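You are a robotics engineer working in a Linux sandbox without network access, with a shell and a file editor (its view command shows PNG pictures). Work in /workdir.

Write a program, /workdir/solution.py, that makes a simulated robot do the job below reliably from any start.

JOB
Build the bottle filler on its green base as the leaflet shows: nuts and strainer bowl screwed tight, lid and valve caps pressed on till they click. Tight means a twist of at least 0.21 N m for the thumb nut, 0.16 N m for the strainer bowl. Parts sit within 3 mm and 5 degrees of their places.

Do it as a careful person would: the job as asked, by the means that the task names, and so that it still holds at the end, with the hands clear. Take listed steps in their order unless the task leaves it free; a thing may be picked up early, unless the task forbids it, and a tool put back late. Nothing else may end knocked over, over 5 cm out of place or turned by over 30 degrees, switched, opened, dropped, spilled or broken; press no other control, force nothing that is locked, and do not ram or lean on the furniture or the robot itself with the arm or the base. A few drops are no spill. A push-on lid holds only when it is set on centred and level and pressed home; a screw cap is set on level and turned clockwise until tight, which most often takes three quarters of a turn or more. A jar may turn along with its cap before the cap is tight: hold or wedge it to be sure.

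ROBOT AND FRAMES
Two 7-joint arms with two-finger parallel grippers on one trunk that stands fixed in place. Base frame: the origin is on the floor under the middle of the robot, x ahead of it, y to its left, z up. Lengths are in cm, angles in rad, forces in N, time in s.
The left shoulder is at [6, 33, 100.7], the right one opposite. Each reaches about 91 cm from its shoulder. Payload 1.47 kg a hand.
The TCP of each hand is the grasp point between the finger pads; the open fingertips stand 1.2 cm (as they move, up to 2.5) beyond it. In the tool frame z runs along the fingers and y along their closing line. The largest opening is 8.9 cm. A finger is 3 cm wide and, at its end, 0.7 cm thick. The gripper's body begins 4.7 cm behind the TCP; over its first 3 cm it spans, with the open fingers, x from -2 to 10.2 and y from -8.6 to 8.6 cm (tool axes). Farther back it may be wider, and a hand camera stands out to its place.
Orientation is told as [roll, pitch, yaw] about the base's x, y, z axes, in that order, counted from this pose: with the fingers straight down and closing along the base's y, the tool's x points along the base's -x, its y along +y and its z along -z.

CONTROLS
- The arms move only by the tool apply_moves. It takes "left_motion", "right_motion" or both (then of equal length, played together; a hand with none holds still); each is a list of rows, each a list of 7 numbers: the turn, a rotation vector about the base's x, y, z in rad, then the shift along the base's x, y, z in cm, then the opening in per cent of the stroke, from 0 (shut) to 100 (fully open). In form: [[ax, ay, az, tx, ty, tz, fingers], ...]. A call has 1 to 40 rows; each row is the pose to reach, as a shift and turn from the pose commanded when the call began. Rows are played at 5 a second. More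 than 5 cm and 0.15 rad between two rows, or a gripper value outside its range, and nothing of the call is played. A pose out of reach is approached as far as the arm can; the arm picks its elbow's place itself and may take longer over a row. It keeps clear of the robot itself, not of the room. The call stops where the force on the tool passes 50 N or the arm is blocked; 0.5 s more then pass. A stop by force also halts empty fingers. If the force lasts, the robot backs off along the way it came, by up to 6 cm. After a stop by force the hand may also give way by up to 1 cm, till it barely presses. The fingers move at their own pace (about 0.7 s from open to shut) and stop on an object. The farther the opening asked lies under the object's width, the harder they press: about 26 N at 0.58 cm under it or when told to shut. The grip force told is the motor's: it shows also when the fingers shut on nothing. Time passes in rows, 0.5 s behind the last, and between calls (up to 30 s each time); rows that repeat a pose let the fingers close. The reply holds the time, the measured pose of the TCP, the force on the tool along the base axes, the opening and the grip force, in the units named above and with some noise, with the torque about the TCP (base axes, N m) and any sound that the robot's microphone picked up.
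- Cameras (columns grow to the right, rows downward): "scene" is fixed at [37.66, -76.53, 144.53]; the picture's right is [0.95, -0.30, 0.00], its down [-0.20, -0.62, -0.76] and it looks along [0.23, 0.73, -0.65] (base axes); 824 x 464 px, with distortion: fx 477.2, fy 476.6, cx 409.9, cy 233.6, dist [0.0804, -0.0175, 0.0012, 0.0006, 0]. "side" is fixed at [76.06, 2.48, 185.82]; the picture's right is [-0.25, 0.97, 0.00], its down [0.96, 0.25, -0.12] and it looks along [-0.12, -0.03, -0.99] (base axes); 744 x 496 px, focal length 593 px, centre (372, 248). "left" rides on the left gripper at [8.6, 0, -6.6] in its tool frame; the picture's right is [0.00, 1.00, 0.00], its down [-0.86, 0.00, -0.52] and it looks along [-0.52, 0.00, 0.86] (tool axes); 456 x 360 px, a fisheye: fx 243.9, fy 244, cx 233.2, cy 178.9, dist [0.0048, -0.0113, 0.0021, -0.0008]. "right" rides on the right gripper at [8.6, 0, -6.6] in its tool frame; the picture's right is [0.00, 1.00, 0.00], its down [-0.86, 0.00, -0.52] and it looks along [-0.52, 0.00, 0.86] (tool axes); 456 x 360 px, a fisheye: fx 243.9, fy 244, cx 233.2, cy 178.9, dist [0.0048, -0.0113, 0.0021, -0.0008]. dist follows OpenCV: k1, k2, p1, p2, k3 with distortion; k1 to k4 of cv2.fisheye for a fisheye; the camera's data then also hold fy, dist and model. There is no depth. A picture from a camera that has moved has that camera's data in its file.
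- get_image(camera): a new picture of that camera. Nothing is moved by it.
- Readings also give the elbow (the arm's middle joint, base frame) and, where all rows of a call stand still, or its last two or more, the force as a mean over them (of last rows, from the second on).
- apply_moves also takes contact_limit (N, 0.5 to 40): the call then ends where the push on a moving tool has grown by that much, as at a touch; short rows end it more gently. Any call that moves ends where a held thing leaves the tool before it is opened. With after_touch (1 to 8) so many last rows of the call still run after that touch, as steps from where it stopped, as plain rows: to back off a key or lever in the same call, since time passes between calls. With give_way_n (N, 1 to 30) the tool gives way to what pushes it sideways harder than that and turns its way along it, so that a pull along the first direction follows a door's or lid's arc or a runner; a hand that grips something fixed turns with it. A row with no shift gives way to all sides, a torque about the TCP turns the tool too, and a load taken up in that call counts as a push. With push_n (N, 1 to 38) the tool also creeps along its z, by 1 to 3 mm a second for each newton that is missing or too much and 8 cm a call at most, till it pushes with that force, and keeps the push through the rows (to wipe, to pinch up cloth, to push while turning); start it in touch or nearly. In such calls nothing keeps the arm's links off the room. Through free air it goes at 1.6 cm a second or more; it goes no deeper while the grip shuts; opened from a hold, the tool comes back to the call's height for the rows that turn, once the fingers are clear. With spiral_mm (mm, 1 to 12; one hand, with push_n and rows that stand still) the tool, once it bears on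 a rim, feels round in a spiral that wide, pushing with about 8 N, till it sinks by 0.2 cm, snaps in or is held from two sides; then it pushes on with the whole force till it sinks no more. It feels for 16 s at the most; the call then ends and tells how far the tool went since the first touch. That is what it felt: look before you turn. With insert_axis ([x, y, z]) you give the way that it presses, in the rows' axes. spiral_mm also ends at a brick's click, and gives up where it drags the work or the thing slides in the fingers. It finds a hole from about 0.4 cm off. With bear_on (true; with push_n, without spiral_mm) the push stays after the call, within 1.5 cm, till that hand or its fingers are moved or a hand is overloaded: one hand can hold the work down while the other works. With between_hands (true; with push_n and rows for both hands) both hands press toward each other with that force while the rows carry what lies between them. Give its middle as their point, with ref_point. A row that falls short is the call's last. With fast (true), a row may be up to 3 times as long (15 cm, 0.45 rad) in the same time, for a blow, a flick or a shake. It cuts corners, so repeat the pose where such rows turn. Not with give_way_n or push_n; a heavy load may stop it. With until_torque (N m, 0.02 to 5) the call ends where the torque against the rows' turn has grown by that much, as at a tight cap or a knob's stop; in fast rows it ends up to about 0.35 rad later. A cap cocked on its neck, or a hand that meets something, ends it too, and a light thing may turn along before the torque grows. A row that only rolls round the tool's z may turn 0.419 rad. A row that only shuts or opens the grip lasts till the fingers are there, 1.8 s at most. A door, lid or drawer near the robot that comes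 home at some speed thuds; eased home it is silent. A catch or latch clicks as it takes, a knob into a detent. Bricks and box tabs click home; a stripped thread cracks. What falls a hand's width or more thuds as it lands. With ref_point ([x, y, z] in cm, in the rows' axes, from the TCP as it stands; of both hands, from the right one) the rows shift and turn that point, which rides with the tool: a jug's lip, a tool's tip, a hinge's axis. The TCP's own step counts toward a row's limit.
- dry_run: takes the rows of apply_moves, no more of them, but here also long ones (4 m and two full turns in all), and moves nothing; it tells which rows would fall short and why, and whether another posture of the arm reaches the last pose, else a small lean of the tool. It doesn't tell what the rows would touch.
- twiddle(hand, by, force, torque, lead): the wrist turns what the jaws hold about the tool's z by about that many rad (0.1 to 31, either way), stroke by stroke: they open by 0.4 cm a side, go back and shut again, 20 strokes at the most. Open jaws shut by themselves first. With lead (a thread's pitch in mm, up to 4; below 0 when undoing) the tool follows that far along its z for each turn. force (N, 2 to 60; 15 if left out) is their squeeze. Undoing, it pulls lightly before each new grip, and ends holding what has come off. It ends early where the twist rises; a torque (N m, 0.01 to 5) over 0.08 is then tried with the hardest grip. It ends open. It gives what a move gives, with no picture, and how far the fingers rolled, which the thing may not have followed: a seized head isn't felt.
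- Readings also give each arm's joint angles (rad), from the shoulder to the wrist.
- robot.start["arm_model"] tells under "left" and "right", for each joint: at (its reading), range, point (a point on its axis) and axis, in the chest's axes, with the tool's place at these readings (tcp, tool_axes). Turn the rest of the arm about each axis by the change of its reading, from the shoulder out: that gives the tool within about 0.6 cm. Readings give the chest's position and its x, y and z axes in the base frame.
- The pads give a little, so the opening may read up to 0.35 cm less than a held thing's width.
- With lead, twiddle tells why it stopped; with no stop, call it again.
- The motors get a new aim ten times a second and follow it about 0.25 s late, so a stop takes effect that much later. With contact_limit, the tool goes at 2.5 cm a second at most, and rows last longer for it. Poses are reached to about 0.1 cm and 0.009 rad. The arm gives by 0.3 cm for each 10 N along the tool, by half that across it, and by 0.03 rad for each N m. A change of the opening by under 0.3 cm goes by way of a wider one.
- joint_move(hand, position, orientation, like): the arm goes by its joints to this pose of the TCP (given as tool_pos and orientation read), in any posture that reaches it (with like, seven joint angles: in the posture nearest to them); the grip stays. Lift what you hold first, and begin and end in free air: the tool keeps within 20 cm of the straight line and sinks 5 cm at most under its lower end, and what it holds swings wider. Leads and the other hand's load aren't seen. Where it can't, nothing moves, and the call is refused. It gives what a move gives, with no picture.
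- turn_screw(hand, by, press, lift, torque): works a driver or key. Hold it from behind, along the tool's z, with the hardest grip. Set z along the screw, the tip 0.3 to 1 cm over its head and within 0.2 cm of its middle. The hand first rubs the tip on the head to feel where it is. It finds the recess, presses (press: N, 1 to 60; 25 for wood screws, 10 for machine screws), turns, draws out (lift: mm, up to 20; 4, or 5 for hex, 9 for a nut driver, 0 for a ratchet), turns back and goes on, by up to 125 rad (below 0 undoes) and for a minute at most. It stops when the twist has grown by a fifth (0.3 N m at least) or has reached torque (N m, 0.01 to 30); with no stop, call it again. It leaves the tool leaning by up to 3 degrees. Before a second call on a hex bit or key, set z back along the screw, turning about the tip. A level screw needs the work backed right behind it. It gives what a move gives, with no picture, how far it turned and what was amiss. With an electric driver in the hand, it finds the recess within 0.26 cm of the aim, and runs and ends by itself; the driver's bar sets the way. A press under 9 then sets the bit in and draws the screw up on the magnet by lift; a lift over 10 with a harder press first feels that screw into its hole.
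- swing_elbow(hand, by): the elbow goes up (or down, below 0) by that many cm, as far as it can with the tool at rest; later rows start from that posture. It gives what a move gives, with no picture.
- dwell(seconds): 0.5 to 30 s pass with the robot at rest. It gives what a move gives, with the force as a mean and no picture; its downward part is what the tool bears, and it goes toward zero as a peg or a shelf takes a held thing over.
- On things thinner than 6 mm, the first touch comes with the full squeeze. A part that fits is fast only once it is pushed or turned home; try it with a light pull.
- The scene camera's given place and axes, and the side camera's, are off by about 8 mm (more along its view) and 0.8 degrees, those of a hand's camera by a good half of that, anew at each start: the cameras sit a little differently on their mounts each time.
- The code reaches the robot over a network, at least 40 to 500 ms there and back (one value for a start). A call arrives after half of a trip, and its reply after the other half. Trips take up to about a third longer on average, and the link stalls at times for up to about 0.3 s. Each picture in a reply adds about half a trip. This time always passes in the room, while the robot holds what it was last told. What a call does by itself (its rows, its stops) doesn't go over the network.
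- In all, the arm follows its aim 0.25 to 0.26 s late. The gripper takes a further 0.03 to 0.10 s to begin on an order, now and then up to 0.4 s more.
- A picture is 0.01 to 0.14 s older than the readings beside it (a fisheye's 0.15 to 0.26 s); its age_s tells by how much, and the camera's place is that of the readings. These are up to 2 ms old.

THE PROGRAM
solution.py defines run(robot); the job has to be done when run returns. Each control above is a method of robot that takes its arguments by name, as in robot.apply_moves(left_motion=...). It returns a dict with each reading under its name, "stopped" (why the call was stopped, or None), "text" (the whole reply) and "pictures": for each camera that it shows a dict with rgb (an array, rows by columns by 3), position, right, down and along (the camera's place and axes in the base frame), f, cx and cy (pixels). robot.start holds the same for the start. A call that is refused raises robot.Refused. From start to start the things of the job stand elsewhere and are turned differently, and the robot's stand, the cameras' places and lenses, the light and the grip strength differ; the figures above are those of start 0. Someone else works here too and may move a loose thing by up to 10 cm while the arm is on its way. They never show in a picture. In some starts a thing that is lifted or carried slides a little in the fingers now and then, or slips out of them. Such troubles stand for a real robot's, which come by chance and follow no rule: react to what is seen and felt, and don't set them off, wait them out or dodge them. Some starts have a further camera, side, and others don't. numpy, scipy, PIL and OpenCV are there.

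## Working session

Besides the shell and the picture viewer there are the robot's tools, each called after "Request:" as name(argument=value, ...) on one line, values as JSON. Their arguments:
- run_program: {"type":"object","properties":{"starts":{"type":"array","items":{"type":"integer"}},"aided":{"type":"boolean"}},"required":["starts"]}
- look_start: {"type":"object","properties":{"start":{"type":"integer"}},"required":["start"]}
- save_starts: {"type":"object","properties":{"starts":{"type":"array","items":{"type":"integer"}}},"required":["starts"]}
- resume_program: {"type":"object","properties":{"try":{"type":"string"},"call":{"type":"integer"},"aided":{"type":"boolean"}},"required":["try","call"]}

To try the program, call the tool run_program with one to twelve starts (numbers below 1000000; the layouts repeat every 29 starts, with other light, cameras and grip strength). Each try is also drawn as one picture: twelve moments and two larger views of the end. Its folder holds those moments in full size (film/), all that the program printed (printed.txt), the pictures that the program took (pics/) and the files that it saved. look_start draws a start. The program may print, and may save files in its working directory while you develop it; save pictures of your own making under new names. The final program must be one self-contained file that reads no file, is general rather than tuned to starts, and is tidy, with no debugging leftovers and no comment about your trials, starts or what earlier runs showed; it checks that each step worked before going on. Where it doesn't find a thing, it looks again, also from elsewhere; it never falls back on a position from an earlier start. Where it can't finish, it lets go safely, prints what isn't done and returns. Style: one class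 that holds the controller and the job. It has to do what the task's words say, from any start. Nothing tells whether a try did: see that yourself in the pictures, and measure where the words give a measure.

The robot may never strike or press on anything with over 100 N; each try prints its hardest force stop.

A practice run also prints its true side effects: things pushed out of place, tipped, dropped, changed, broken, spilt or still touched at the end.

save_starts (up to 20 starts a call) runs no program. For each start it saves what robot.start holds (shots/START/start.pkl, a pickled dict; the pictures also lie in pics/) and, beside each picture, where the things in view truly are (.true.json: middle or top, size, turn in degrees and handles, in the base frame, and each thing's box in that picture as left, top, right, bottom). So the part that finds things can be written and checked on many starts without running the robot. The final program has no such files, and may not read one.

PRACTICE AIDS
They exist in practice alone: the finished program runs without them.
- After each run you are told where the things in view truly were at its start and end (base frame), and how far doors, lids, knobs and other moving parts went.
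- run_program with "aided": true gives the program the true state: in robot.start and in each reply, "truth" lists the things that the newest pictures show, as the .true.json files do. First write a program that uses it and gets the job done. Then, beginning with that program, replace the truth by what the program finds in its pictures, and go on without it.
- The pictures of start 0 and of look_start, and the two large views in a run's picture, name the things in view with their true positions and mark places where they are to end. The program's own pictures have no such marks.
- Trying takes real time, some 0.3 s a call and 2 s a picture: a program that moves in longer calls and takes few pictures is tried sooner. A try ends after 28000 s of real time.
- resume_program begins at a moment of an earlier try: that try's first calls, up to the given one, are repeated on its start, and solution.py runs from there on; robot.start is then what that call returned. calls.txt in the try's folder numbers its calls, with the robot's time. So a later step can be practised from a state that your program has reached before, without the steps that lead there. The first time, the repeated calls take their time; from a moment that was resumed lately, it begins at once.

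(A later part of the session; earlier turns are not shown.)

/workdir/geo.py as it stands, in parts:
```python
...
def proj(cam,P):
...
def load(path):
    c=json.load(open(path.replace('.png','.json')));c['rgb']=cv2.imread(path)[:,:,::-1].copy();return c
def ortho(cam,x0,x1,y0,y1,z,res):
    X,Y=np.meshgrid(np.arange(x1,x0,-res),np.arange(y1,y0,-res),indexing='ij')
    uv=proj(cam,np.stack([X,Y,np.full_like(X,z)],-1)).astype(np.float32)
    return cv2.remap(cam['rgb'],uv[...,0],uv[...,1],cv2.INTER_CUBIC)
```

View /workdir/v/a.png

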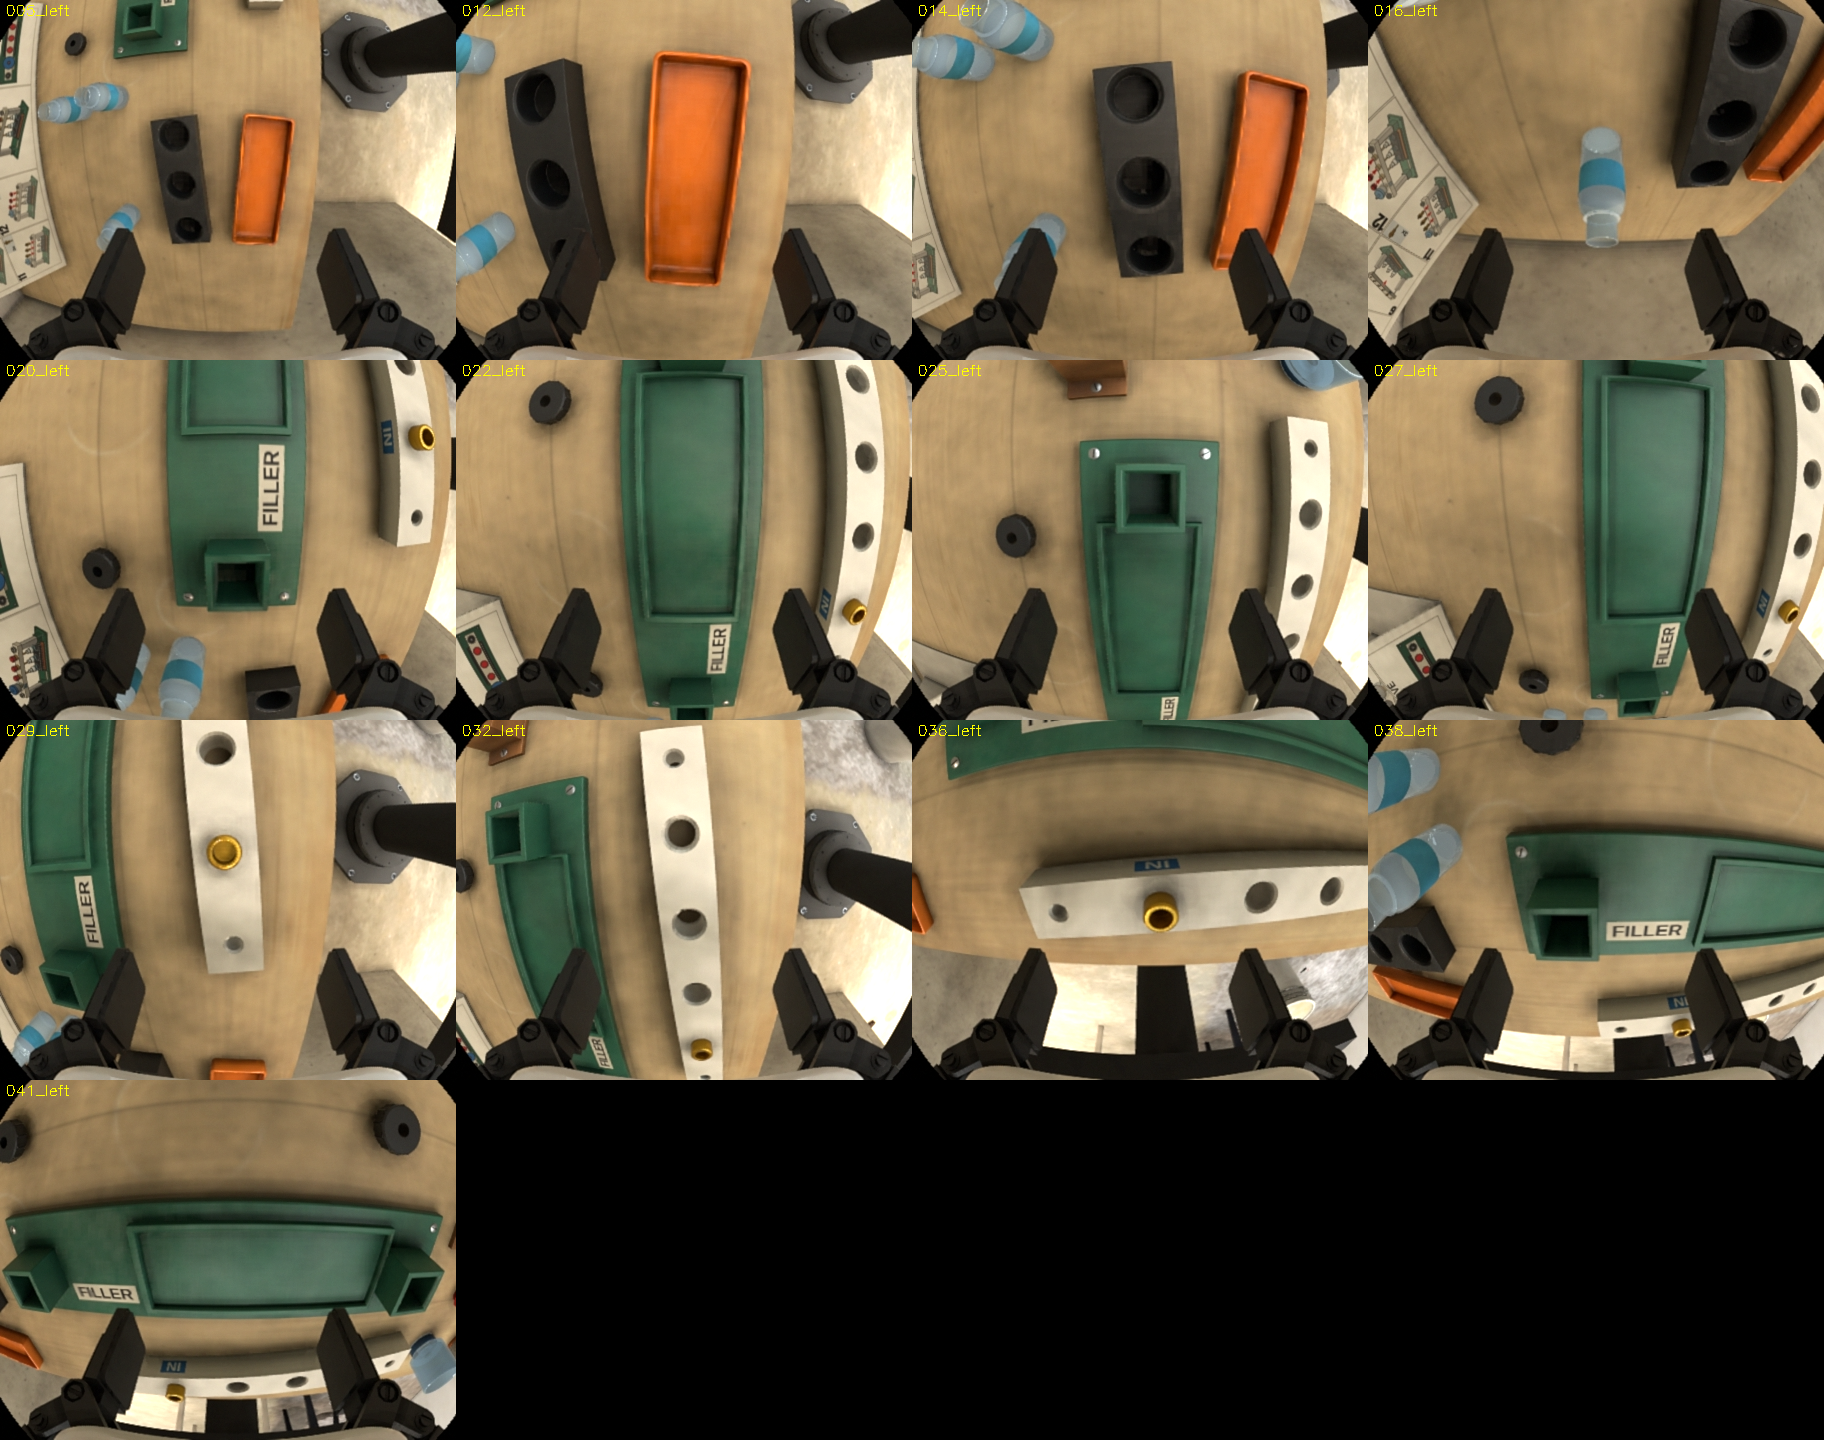

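View /workdir/v/b.png

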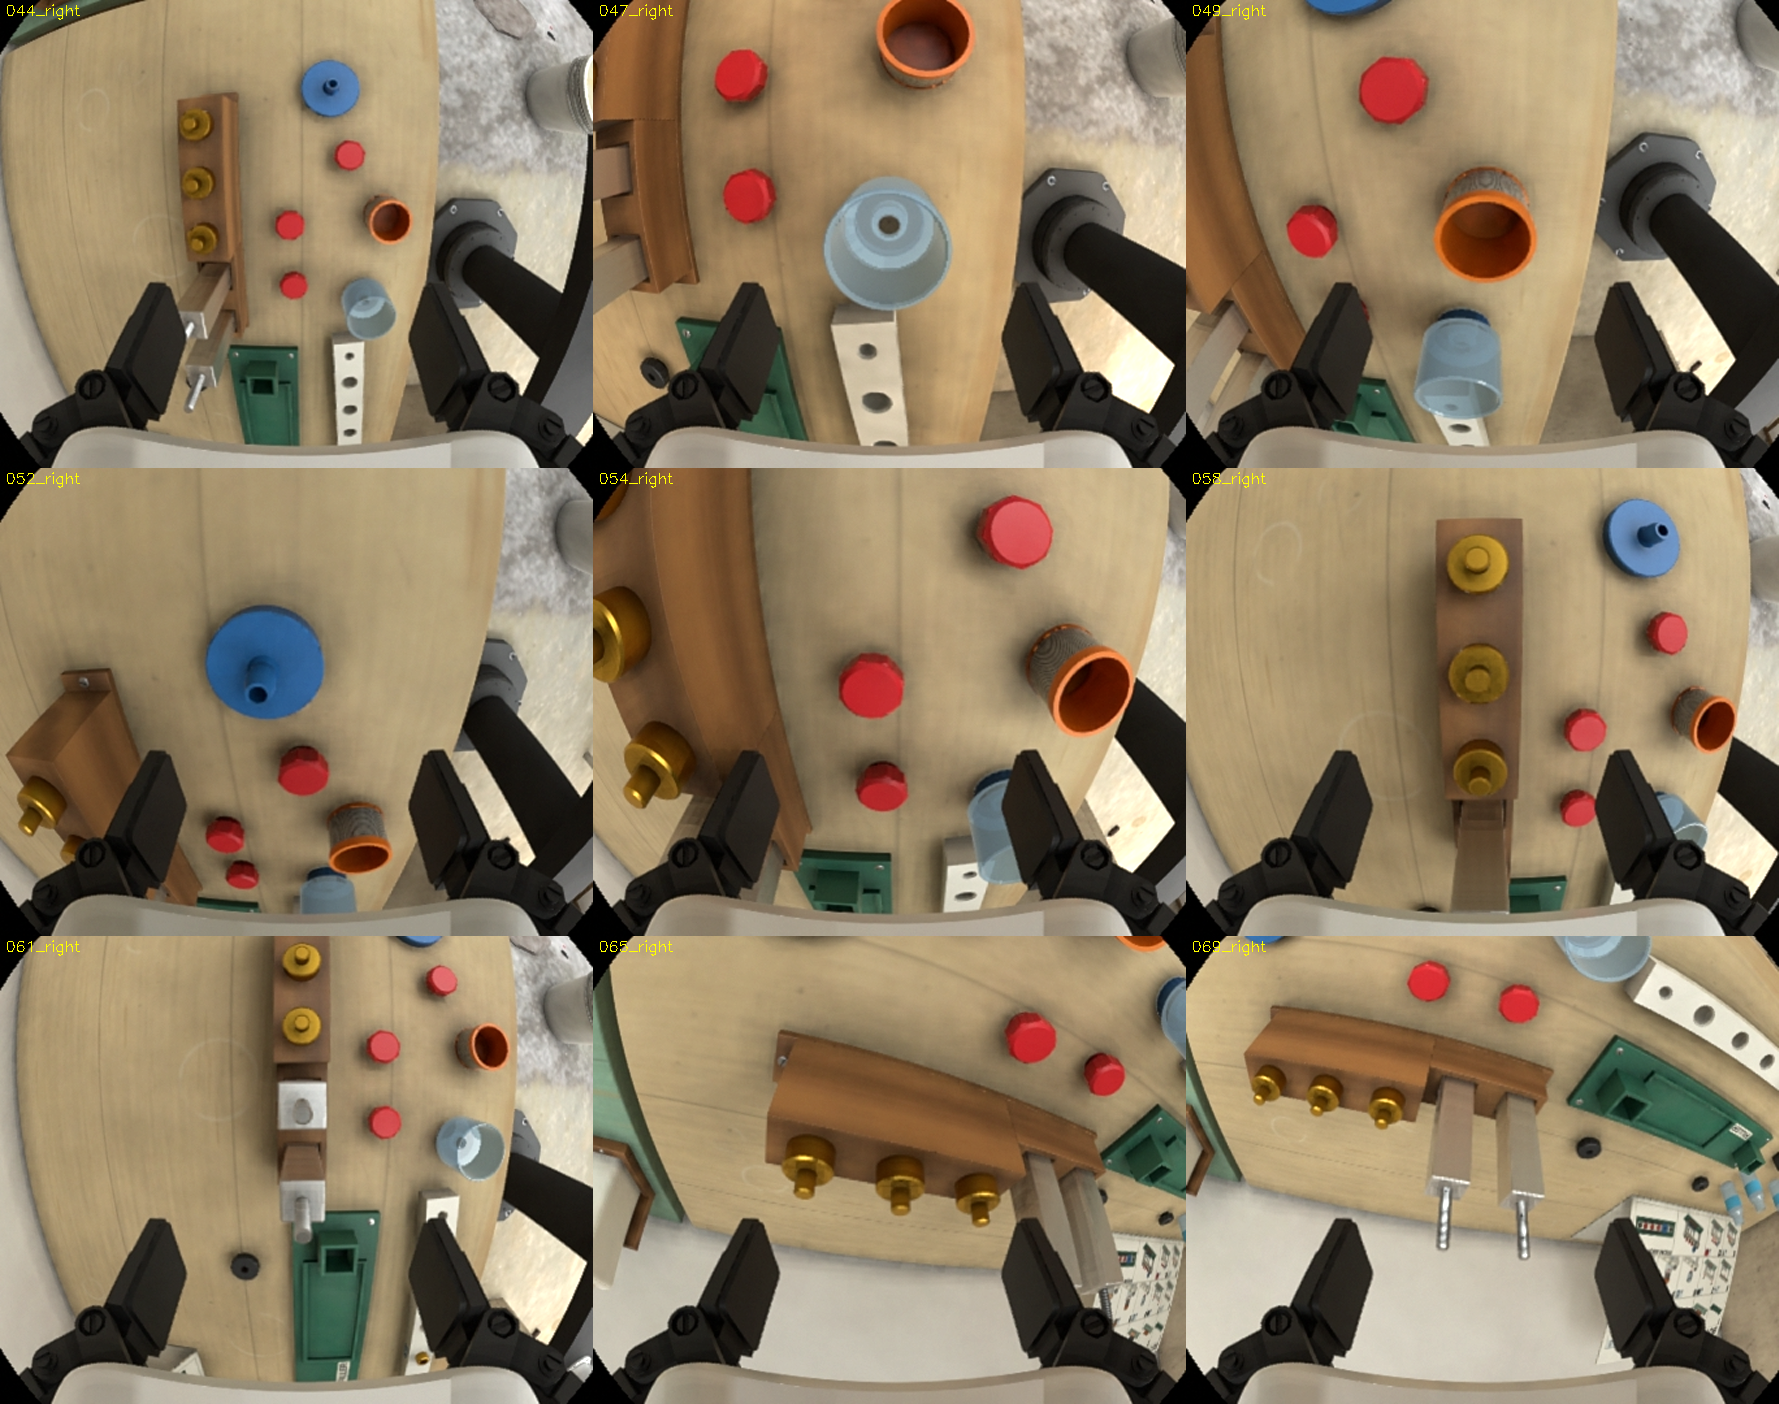

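```bash
cd /workdir; cat >> geo.py <<'E'
def grid(cam,x0,x1,y0,y1,z,res=0.025,gain=1.5):
    im=np.clip(ortho(cam,x0,x1,y0,y1,z,res)[:,:,::-1]*float(gain),0,255).astype(np.uint8).copy()
    for x in range(int(np.ceil(x0)),int(x1)+1):
        r=int((x1-x)/res); cv2.line(im,(0,r),(8,r),(0,255,255),1); cv2.putText(im,str(x),(10,r+4),0,0.35,(0,255,255),1)
        for y in range(int(np.ceil(y0)),int(y1)+1):
            c=int((y1-y)/res); cv2.circle(im,(c,r),1,(0,255,255),-1)
    for y in range(int(np.ceil(y0)),int(y1)+1):
        c=int((y1-y)/res); cv2.putText(im,str(y),(c-8,12),0,0.35,(0,255,255),1)
    return im
E
python3 - <<'E'
from geo import *
L=lambda n:load(f'runs/005_start4/pics/{n:03d}_left.png')
ims=[grid(L(n),64,76,-19,19,74.6,gain=2) for n in (20,25,41)]
cv2.imwrite('v/a.png',np.vstack(ims))
import json,glob
for s in range(29):
    th={}
    for f in glob.glob(f'shots/{s}/pics/*.true.json'):
        for t in json.load(open(f))['things']: th[(t['name'],tuple(t['centre']))]=t
    if s>=20: print(s,' | '.join(f"{k[0][:6]} {k[1][0]},{k[1][1]},{t.get('yaw'):.0f}" for k,t in sorted(th.items()) if 'spout' not in k[0]))
E
```

```text
20 bottle 66.8,29.8,-81 | drip p 58.3,31.0,-91 | filler 73.0,-27.7,-90 | filler 73.0,-22.5,-90 | manifo 59.3,5.0,-83 | sample 74.2,29.7,-83 | sample 77.0,22.6,-112 | sample 77.9,36.6,-110 | strain 55.7,-31.3,-102 | thumb  79.3,1.2,-65 | thumb  85.3,1.8,-80 | valve  64.2,-30.7,-79 | valve  65.2,-25.6,-86
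21 bottle 66.0,34.4,-82 | drip p 56.2,31.0,-93 | filler 73.0,-27.7,-90 | filler 73.0,-22.5,-90 | manifo 58.8,5.2,-85 | sample 73.7,34.2,-107 | sample 76.3,22.5,-95 | sample 79.1,40.6,-73 | strain 59.8,-31.1,-101 | thumb  78.2,-0.1,-118 | thumb  80.1,14.5,-80 | valve  63.6,-23.5,-82 | valve  63.9,-18.0,-123
22 bottle 67.6,35.5,-90 | drip p 58.5,31.7,-76 | filler 73.0,-27.7,-90 | filler 73.0,-22.5,-90 | manifo 58.5,2.9,-89 | sample 72.0,21.4,-90 | sample 74.3,37.1,-105 | sample 75.3,30.7,-64 | strain 59.3,-31.1,-58 | thumb  77.8,9.1,-85 | thumb  77.8,17.7,-95 | valve  65.3,-24.3,-74 | valve  65.9,-31.5,-103
23 bottle 65.0,34.5,-84 | drip p 56.4,35.4,-92 | filler 73.0,-27.7,-90 | filler 73.0,-22.5,-90 | manifo 60.5,2.2,-88 | sample 72.3,41.2,-63 | sample 73.9,30.6,-84 | sample 76.7,23.2,-96 | strain 59.0,-33.6,-93 | thumb  80.6,-5.8,-113 | thumb  82.7,10.1,-88 | valve  60.9,-27.0,-78 | valve  67.0,-25.7,-98
24 bottle 66.8,34.0,-87 | drip p 56.4,28.3,-90 | filler 73.0,-27.7,-90 | filler 73.0,-22.5,-90 | manifo 56.7,2.6,-93 | sample 73.0,23.6,-101 | sample 75.4,40.7,-89 | sample 81.1,33.8,-69 | strain 54.7,-28.0,-94 | thumb  80.5,16.9,-88 | thumb  83.3,0.0,-116 | valve  60.4,-30.6,-98 | valve  63.8,-21.8,-81
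25 bottle 66.9,31.9,-91 | drip p 56.1,26.1,-75 | filler 73.0,-27.7,-90 | filler 73.0,-22.5,-90 | manifo 57.1,-1.4,-76 | sample 73.0,21.6,-103 | sample 74.7,33.7,-69 | sample 82.6,26.6,-54 | strain 57.3,-30.8,-71 | thumb  77.9,10.6,-81 | thumb  81.7,1.7,-64 | valve  65.2,-26.8,-69 | valve  65.4,-21.5,-98
26 bottle 65.0,31.3,-91 | drip p 55.9,30.0,-89 | filler 73.0,-27.7,-90 | filler 73.0,-22.5,-90 | manifo 57.9,-2.7,-82 | sample 76.2,36.0,-112 | sample 77.2,28.8,-85 | sample 78.0,23.3,-57 | strain 56.1,-29.5,-85 | thumb  81.6,14.5,-126 | thumb  84.7,-2.8,-81 | valve  63.0,-30.5,-80 | valve  67.1,-24.3,-69
27 bottle 67.4,35.5,-94 | drip p 55.8,29.0,-86 | filler 73.0,-27.7,-90 | filler 73.0,-22.5,-90 | manifo 57.4,-0.8,-77 | sample 72.9,24.1,-95 | sample 78.3,25.1,-104 | sample 79.9,37.5,-107 | strain 56.3,-31.5,-113 | thumb  78.3,17.4,-73 | thumb  82.6,-1.6,-66 | valve  62.4,-31.0,-89 | valve  66.5,-25.1,-69
28 bottle 66.8,31.1,-88 | drip p 57.0,31.0,-101 | filler 73.0,-27.7,-90 | filler 73.0,-22.5,-90 | manifo 57.0,-0.5,-87 | sample 74.2,23.9,-114 | sample 75.2,39.5,-60 | sample 81.8,23.7,-81 | strain 54.5,-33.0,-98 | thumb  79.2,11.0,-53 | thumb  81.3,-1.5,-72 | valve  64.2,-24.8,-68 | valve  65.4,-18.5,-106
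```

View /workdir/v/a.png

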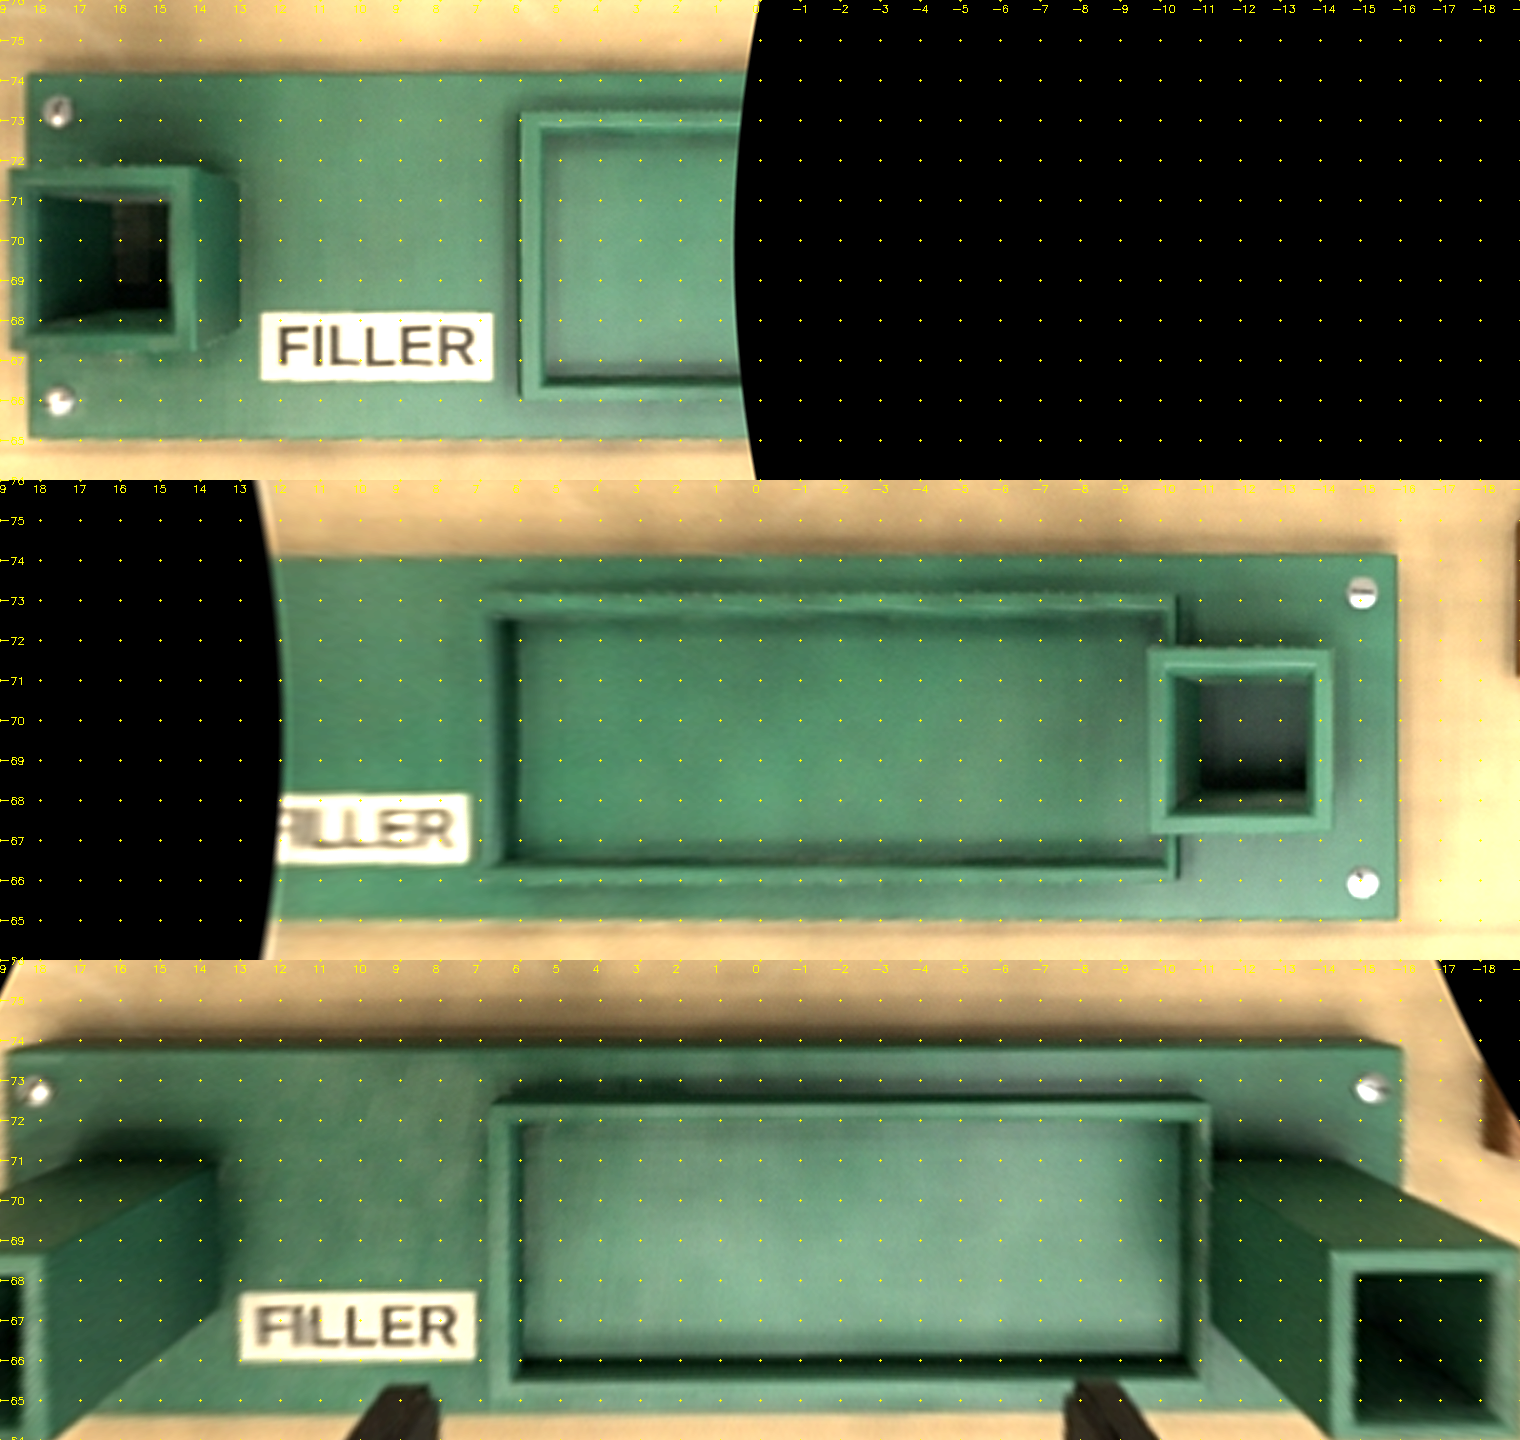

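```bash
cd /workdir; cat > ba.py <<'E'
from geo import *
from scipy.spatial.transform import Rotation as Rot
from scipy.optimize import least_squares
from scipy.ndimage import map_coordinates
def corr(cam,he):
    A=np.array([cam['right'],cam['down'],cam['along']]).T
    u,_,vt=np.linalg.svd(A);A=u@vt
    c=dict(cam);c['position']=np.array(cam['position'])+A@he[:3]
    A=A@Rot.from_rotvec(np.array(he[3:6])).as_matrix()
    c['right'],c['down'],c['along']=A.T
    return c
def rect(cx,cy,hx,hy,z,n=(12,12),m=0.88):
    P=[];T=[]
    for s in(-1,1):
        for t in np.linspace(-m,m,n[1]): P.append([cx+s*hx,cy+t*hy,z]);T.append([0,1,0])
        for t in np.linspace(-m,m,n[0]): P.append([cx+t*hx,cy+s*hy,z]);T.append([1,0,0])
    return np.array(P,float),np.array(T,float)
def circ(cx,cy,r,z,n=24):
    a=np.arange(n)*2*np.pi/n
    return np.stack([cx+r*np.cos(a),cy+r*np.sin(a),z+0*a],1),np.stack([-np.sin(a),np.cos(a),0*a],1)
def place(parts,x,y,yaw,z=0):
    P=np.vstack([p for p,t in parts]);T=np.vstack([t for p,t in parts])
    R=Rot.from_euler('z',yaw,degrees=True).as_matrix()
    return P@R.T+[x,y,z],T@R.T
def feat(cam):
    if 'f_' not in cam: cam['f_']=cv2.GaussianBlur(np.sqrt(cam['rgb'].astype(np.float32)*255),(0,0),0.6)
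    return cam['f_']
FM=np.zeros((360,456),np.uint8)
for poly in([(112,224),(130,222),(152,265),(132,325),(105,350),(0,360),(30,320),(75,290)],[(348,224),(330,222),(310,265),(330,325),(355,350),(456,360),(430,320),(385,290)],[(0,360),(60,336),(230,345),(400,336),(456,360)]):
    cv2.fillPoly(FM,[np.array(poly)],1)
FM=cv2.dilate(FM,np.ones((9,9)))
def measure(cam,P,T,reach,mask=FM,thr=3):
    uv=proj(cam,P);t=proj(cam,P+.02*T)-uv;t/=np.linalg.norm(t,axis=1,keepdims=True)+1e-9;n=np.stack([-t[:,1],t[:,0]],1)
    s=np.arange(-reach-1,reach+1.01,.5);F=feat(cam);pr=0
    for k in(-1,0,1):
        q=(uv[:,None]+n[:,None]*s[None,:,None]+k*t[:,None]).astype(np.float32)
        pr=pr+cv2.remap(F,q[...,0],q[...,1],cv2.INTER_LINEAR)/3
    g=np.linalg.norm(pr[:,2:]-pr[:,:-2],axis=2);s=s[1:-1]
    pk=(g[:,1:-1]>=g[:,2:])&(g[:,1:-1]>=g[:,:-2])
    w=g[:,1:-1]*pk*np.exp(-.5*(s[1:-1]/(reach*.6))**2);i=w.argmax(1)+1;r=np.arange(len(P))
    a,b,c=g[r,i-1],g[r,i],g[r,i+1];off=s[i]+.5*np.clip(.5*(a-c)/(a-2*b+c-1e-9),-1,1)
    ok=(w.max(1)>0)&(b>thr)&(uv[:,0]>6)&(uv[:,0]<450)&(uv[:,1]>4)&(uv[:,1]<354)&(np.hypot(uv[:,0]-233,uv[:,1]-179)<235)
    ok&=mask[np.clip(uv[:,1].astype(int),0,359),np.clip(uv[:,0].astype(int),0,455)]==0
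    return uv+n*off[:,None],n,ok
def fit(views,model,par,free,reaches=(8,6,4,3,2,2),prior={}):
    # views: list of (cam,hand); model(par,i)->P,T
    par=dict(par)
    HE=lambda p,h:[p.get(f'{h}{k}',0) for k in range(6)]
    for reach in reaches:
        M=[measure(corr(c,HE(par,h)) if feat(c) is not None else 0,*model(par,i),reach,c.get('mask',FM)) for i,(c,h) in enumerate(views)]
        def res(x,split=False):
            p=dict(par,**dict(zip(free,x)));o=[]
            for i,((c,h),(e,n,ok)) in enumerate(zip(views,M)):
                o.append((((proj(corr(c,HE(p,h)),model(p,i)[0])-e)*n).sum(1))[ok])
            if split: return o
            return np.concatenate(o+[[(p[k]-m)/s for k,(m,s) in prior.items()]])
        r=least_squares(res,[par.get(k,0) for k in free],loss='cauchy',f_scale=max(.4,reach/5),x_scale='jac',max_nfev=15)
        par.update(zip(free,r.x))
    o=res(r.x,True);print('n',[len(a) for a in o],'med',[round(float(np.median(abs(a))),2) for a in o if len(a)])
    return par
def draw(views,model,par,out,s=2,cols=2):
    ims=[]
    for i,(c,h) in enumerate(views):
        cc=corr(c,[par.get(f'{h}{k}',0) for k in range(6)])
        im=cv2.resize(np.clip(c['rgb'][:,:,::-1]*1.5,0,255).astype(np.uint8),None,fx=s,fy=s,interpolation=cv2.INTER_CUBIC)
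        for u in proj(cc,model(par,i)[0]): cv2.circle(im,tuple(np.round(((u+.5)*s-.5)*16).astype(int).tolist()),12,(255,0,255),-1,cv2.LINE_AA,4)
        ims.append(im)
    while len(ims)%cols: ims.append(ims[0]*0)
    cv2.imwrite(out,np.vstack([np.hstack(ims[i:i+cols]) for i in range(0,len(ims),cols)]))
def pp(par,keys=None): print(', '.join(f'{k}={par[k]:.3f}' if abs(par[k])>.05 else f'{k}={par[k]:.4f}' for k in (keys or par)))
E
cat > /tmp/b.py <<'E'
from ba import *
L=lambda n:(load(f'runs/005_start4/pics/{n:03d}_left.png'),'l')
V=[L(n) for n in (5,20,22,25,27,29,32,38,41)]
def m1(p,i):
    return place([rect(0,0,p['hx'],p['hy'],0,(12,40),.95),rect(p['lx'],p['ly'],p['lhx'],p['lhy'],0,(5,10))]+[circ(a*p['sx'],b*p['sy'],p['sr'],p['sz'],8) for a in(-1,1) for b in(-1,1)],p['x'],p['y'],p['yaw'],p['z'])
p=dict(x=69.5,y=1.3,yaw=0,z=74.8,hx=4.5,hy=17,lx=-2.3,ly=8.3,lhx=.85,lhy=2.85,sx=3.6,sy=16.2,sr=.35,sz=.1)
HE=[f'l{k}' for k in range(6)]
p=fit(V,m1,p,['x','y','yaw','z']+HE,(12,10,8,6,4))
p=fit(V,m1,p,list(p),(4,3,2,2));pp(p)
def m2(p,i):
    a=m1(p,i)
    b=place([rect(0,p['fy'],p['fx1'],p['fy1'],p['fz'],(8,20)),rect(0,p['fy'],p['fx2'],p['fy2'],p['fz'],(8,20))]+[rect(0,s*p['ky'],p[k],p[k],p['kz'],(6,6)) for s in(-1,1) for k in('k1','k2')],p['x'],p['y'],p['yaw'],p['z'])
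    return np.vstack([a[0],b[0]]),np.vstack([a[1],b[1]])
q=dict(fy=-3.5,fx1=3.4,fy1=8.4,fx2=3,fy2=8,fz=.6,ky=13.4,k1=1.8,k2=1.4,kz=3.0)
p.update(q)
p=fit(V,m2,p,list(q),(5,4,3,2,2));pp(p,q)
draw([V[1],V[3],V[7],V[8]],m2,p,'v/a.png')
pickle.dump(p,open('/tmp/p.pkl','wb'))
E
PYTHONPATH=. python3 /tmp/b.py
```

```text
Traceback (most recent call last):
  File "/tmp/b.py", line 1, in <module>
    from ba import *
  File "/workdir/ba.py", line 1, in <module>
    from geo import *
  File "/workdir/geo.py", line 1, in <module>
    import numpy as np, cv2, pickle, json
ModuleNotFoundError: No module named 'cv2'
```

View /workdir/v/a.png

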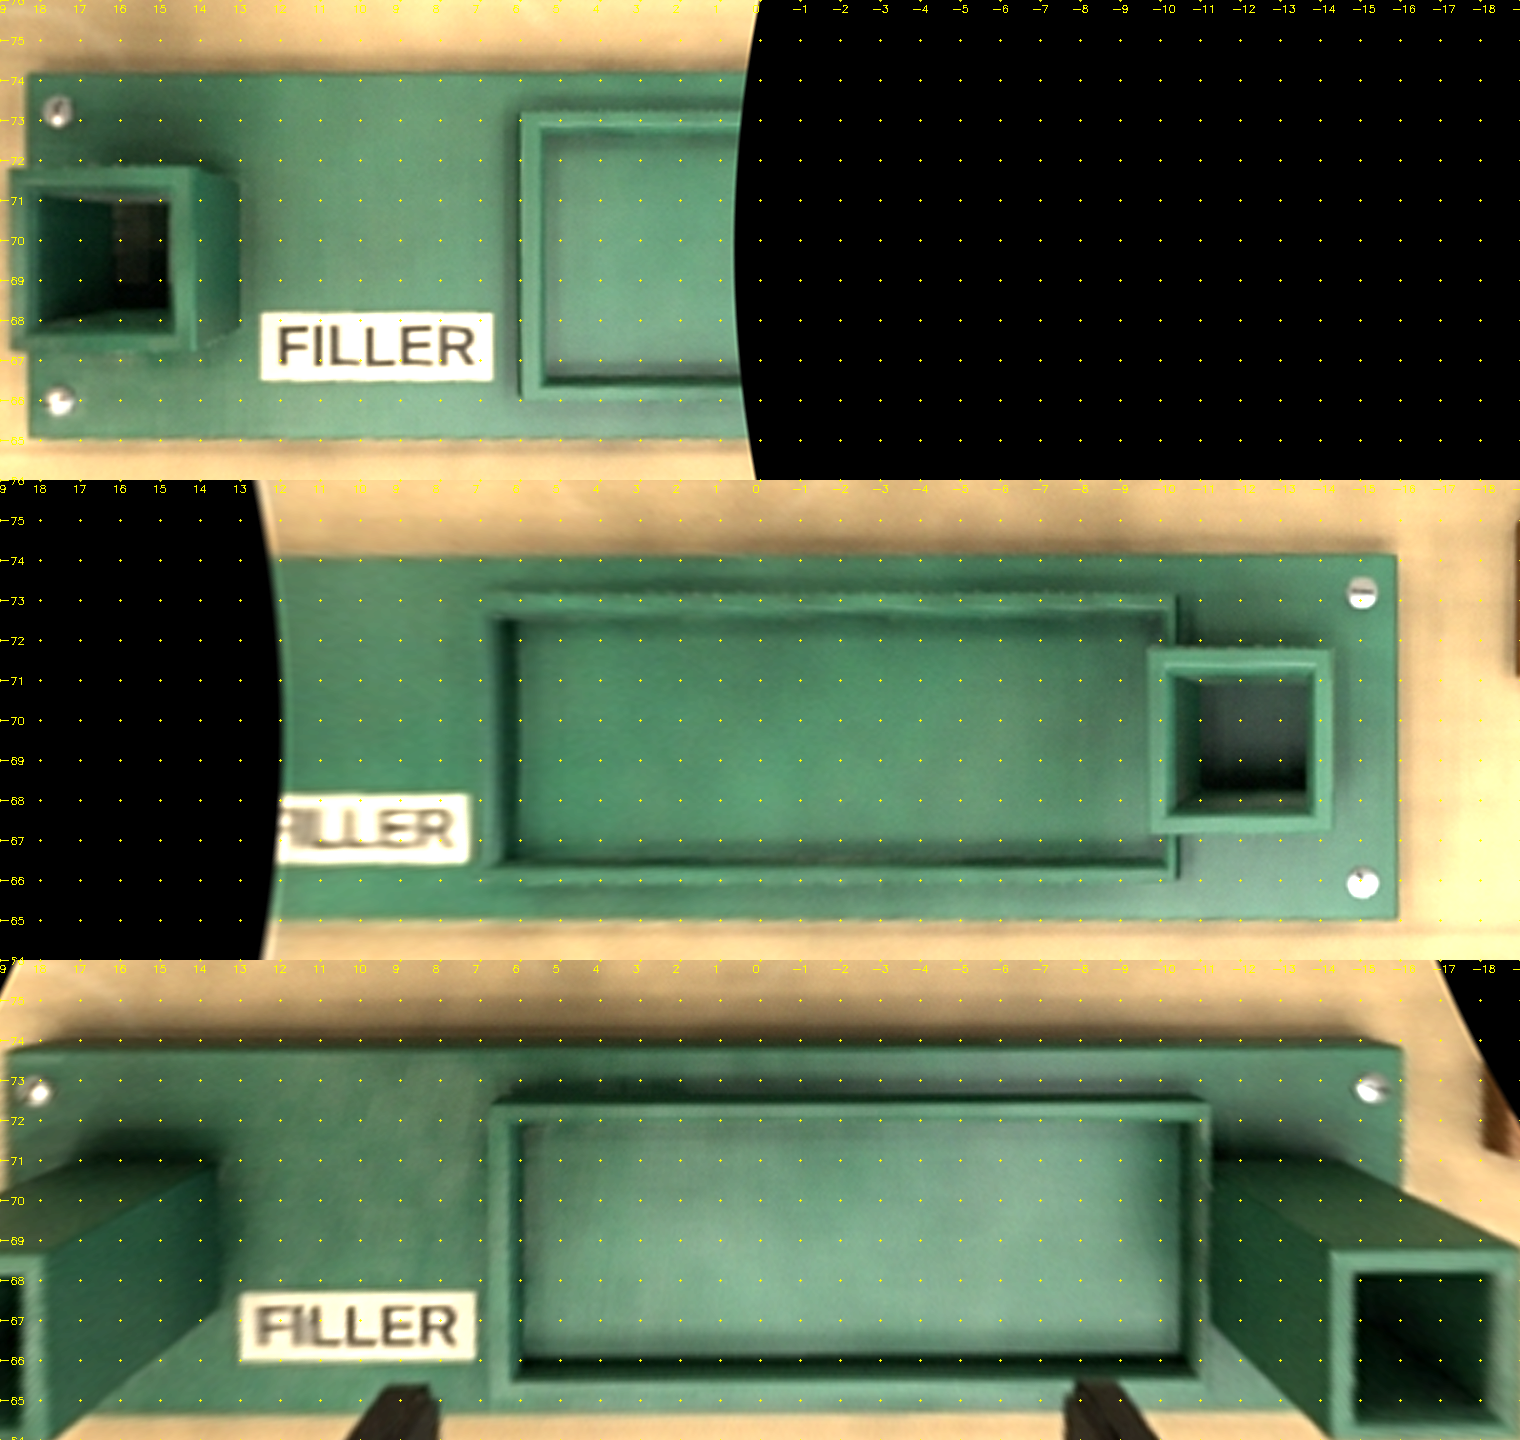

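```bash
cd /workdir; cp /tmp/b.py b1.py; python3 b1.py
```

```text
n [49, 97, 99, 92, 116, 80, 87, 109, 150] med [0.7, 0.43, 0.97, 0.41, 0.45, 0.83, 0.32, 0.34, 0.52]
n [48, 97, 97, 91, 114, 74, 87, 108, 142] med [0.69, 0.15, 0.98, 0.19, 0.31, 0.64, 0.2, 0.42, 0.67]
x=69.485, y=1.124, yaw=-0.092, z=75.218, hx=4.490, hy=17.023, lx=-2.222, ly=8.424, lhx=0.819, lhy=2.822, sx=3.517, sy=16.137, sr=0.355, sz=0.161, l0=0.144, l1=-0.0410, l2=-0.271, l3=-0.0062, l4=-0.0015, l5=0.0022
n [89, 176, 197, 243, 227, 166, 190, 212, 323] med [0.82, 0.29, 0.97, 0.37, 0.41, 0.5, 0.36, 0.47, 0.55]
fy=-3.599, fx1=3.419, fy1=8.121, fx2=3.005, fy2=8.089, fz=0.584, ky=13.539, k1=1.793, k2=1.421, kz=3.206
```

```bash
cd /workdir; cat > b2.py <<'E'
from ba import *
exec(open('b1.py').read().split('p=dict(x=')[0])
p=pickle.load(open('/tmp/p.pkl','rb'))
def m2(p,i):
    a=m1(p,i)
    b=place([rect(0,p['fy'],p['fx1'],p['fy1'],p['fz'],(8,20)),rect(0,p['fy'],p['fx2'],p['fy2'],p['fz'],(8,20))]+[rect(0,s*p['ky'],p[k],p[k],p['kz'],(6,6)) for s in(-1,1) for k in('k1','k2')],p['x'],p['y'],p['yaw'],p['z'])
    return np.vstack([a[0],b[0]]),np.vstack([a[1],b[1]])
p['fy1']=8.45
for v in V:
    q=fit([v],m2,p,['x','y','z','yaw'],(4,3,2,2));pp(q,['x','y','z','yaw'])
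draw([V[2],V[3],V[7],V[8]],m2,p,'v/a.png')
E
python3 b2.py
```

```text
n [83] med [0.27]
x=69.441, y=0.995, z=75.285, yaw=-0.182
n [180] med [0.3]
x=69.491, y=1.144, z=75.216, yaw=-0.0201
n [205] med [0.29]
x=69.564, y=1.302, z=75.251, yaw=0.0352
n [238] med [0.33]
x=69.466, y=1.103, z=75.208, yaw=-0.076
n [221] med [0.31]
x=69.471, y=1.066, z=75.246, yaw=-0.052
n [160] med [0.42]
x=69.567, y=1.128, z=75.080, yaw=-0.230
n [189] med [0.33]
x=69.483, y=1.139, z=75.241, yaw=-0.173
n [216] med [0.33]
x=69.477, y=1.095, z=75.255, yaw=0.087
n [320] med [0.42]
x=69.509, y=1.216, z=75.237, yaw=0.0055
```

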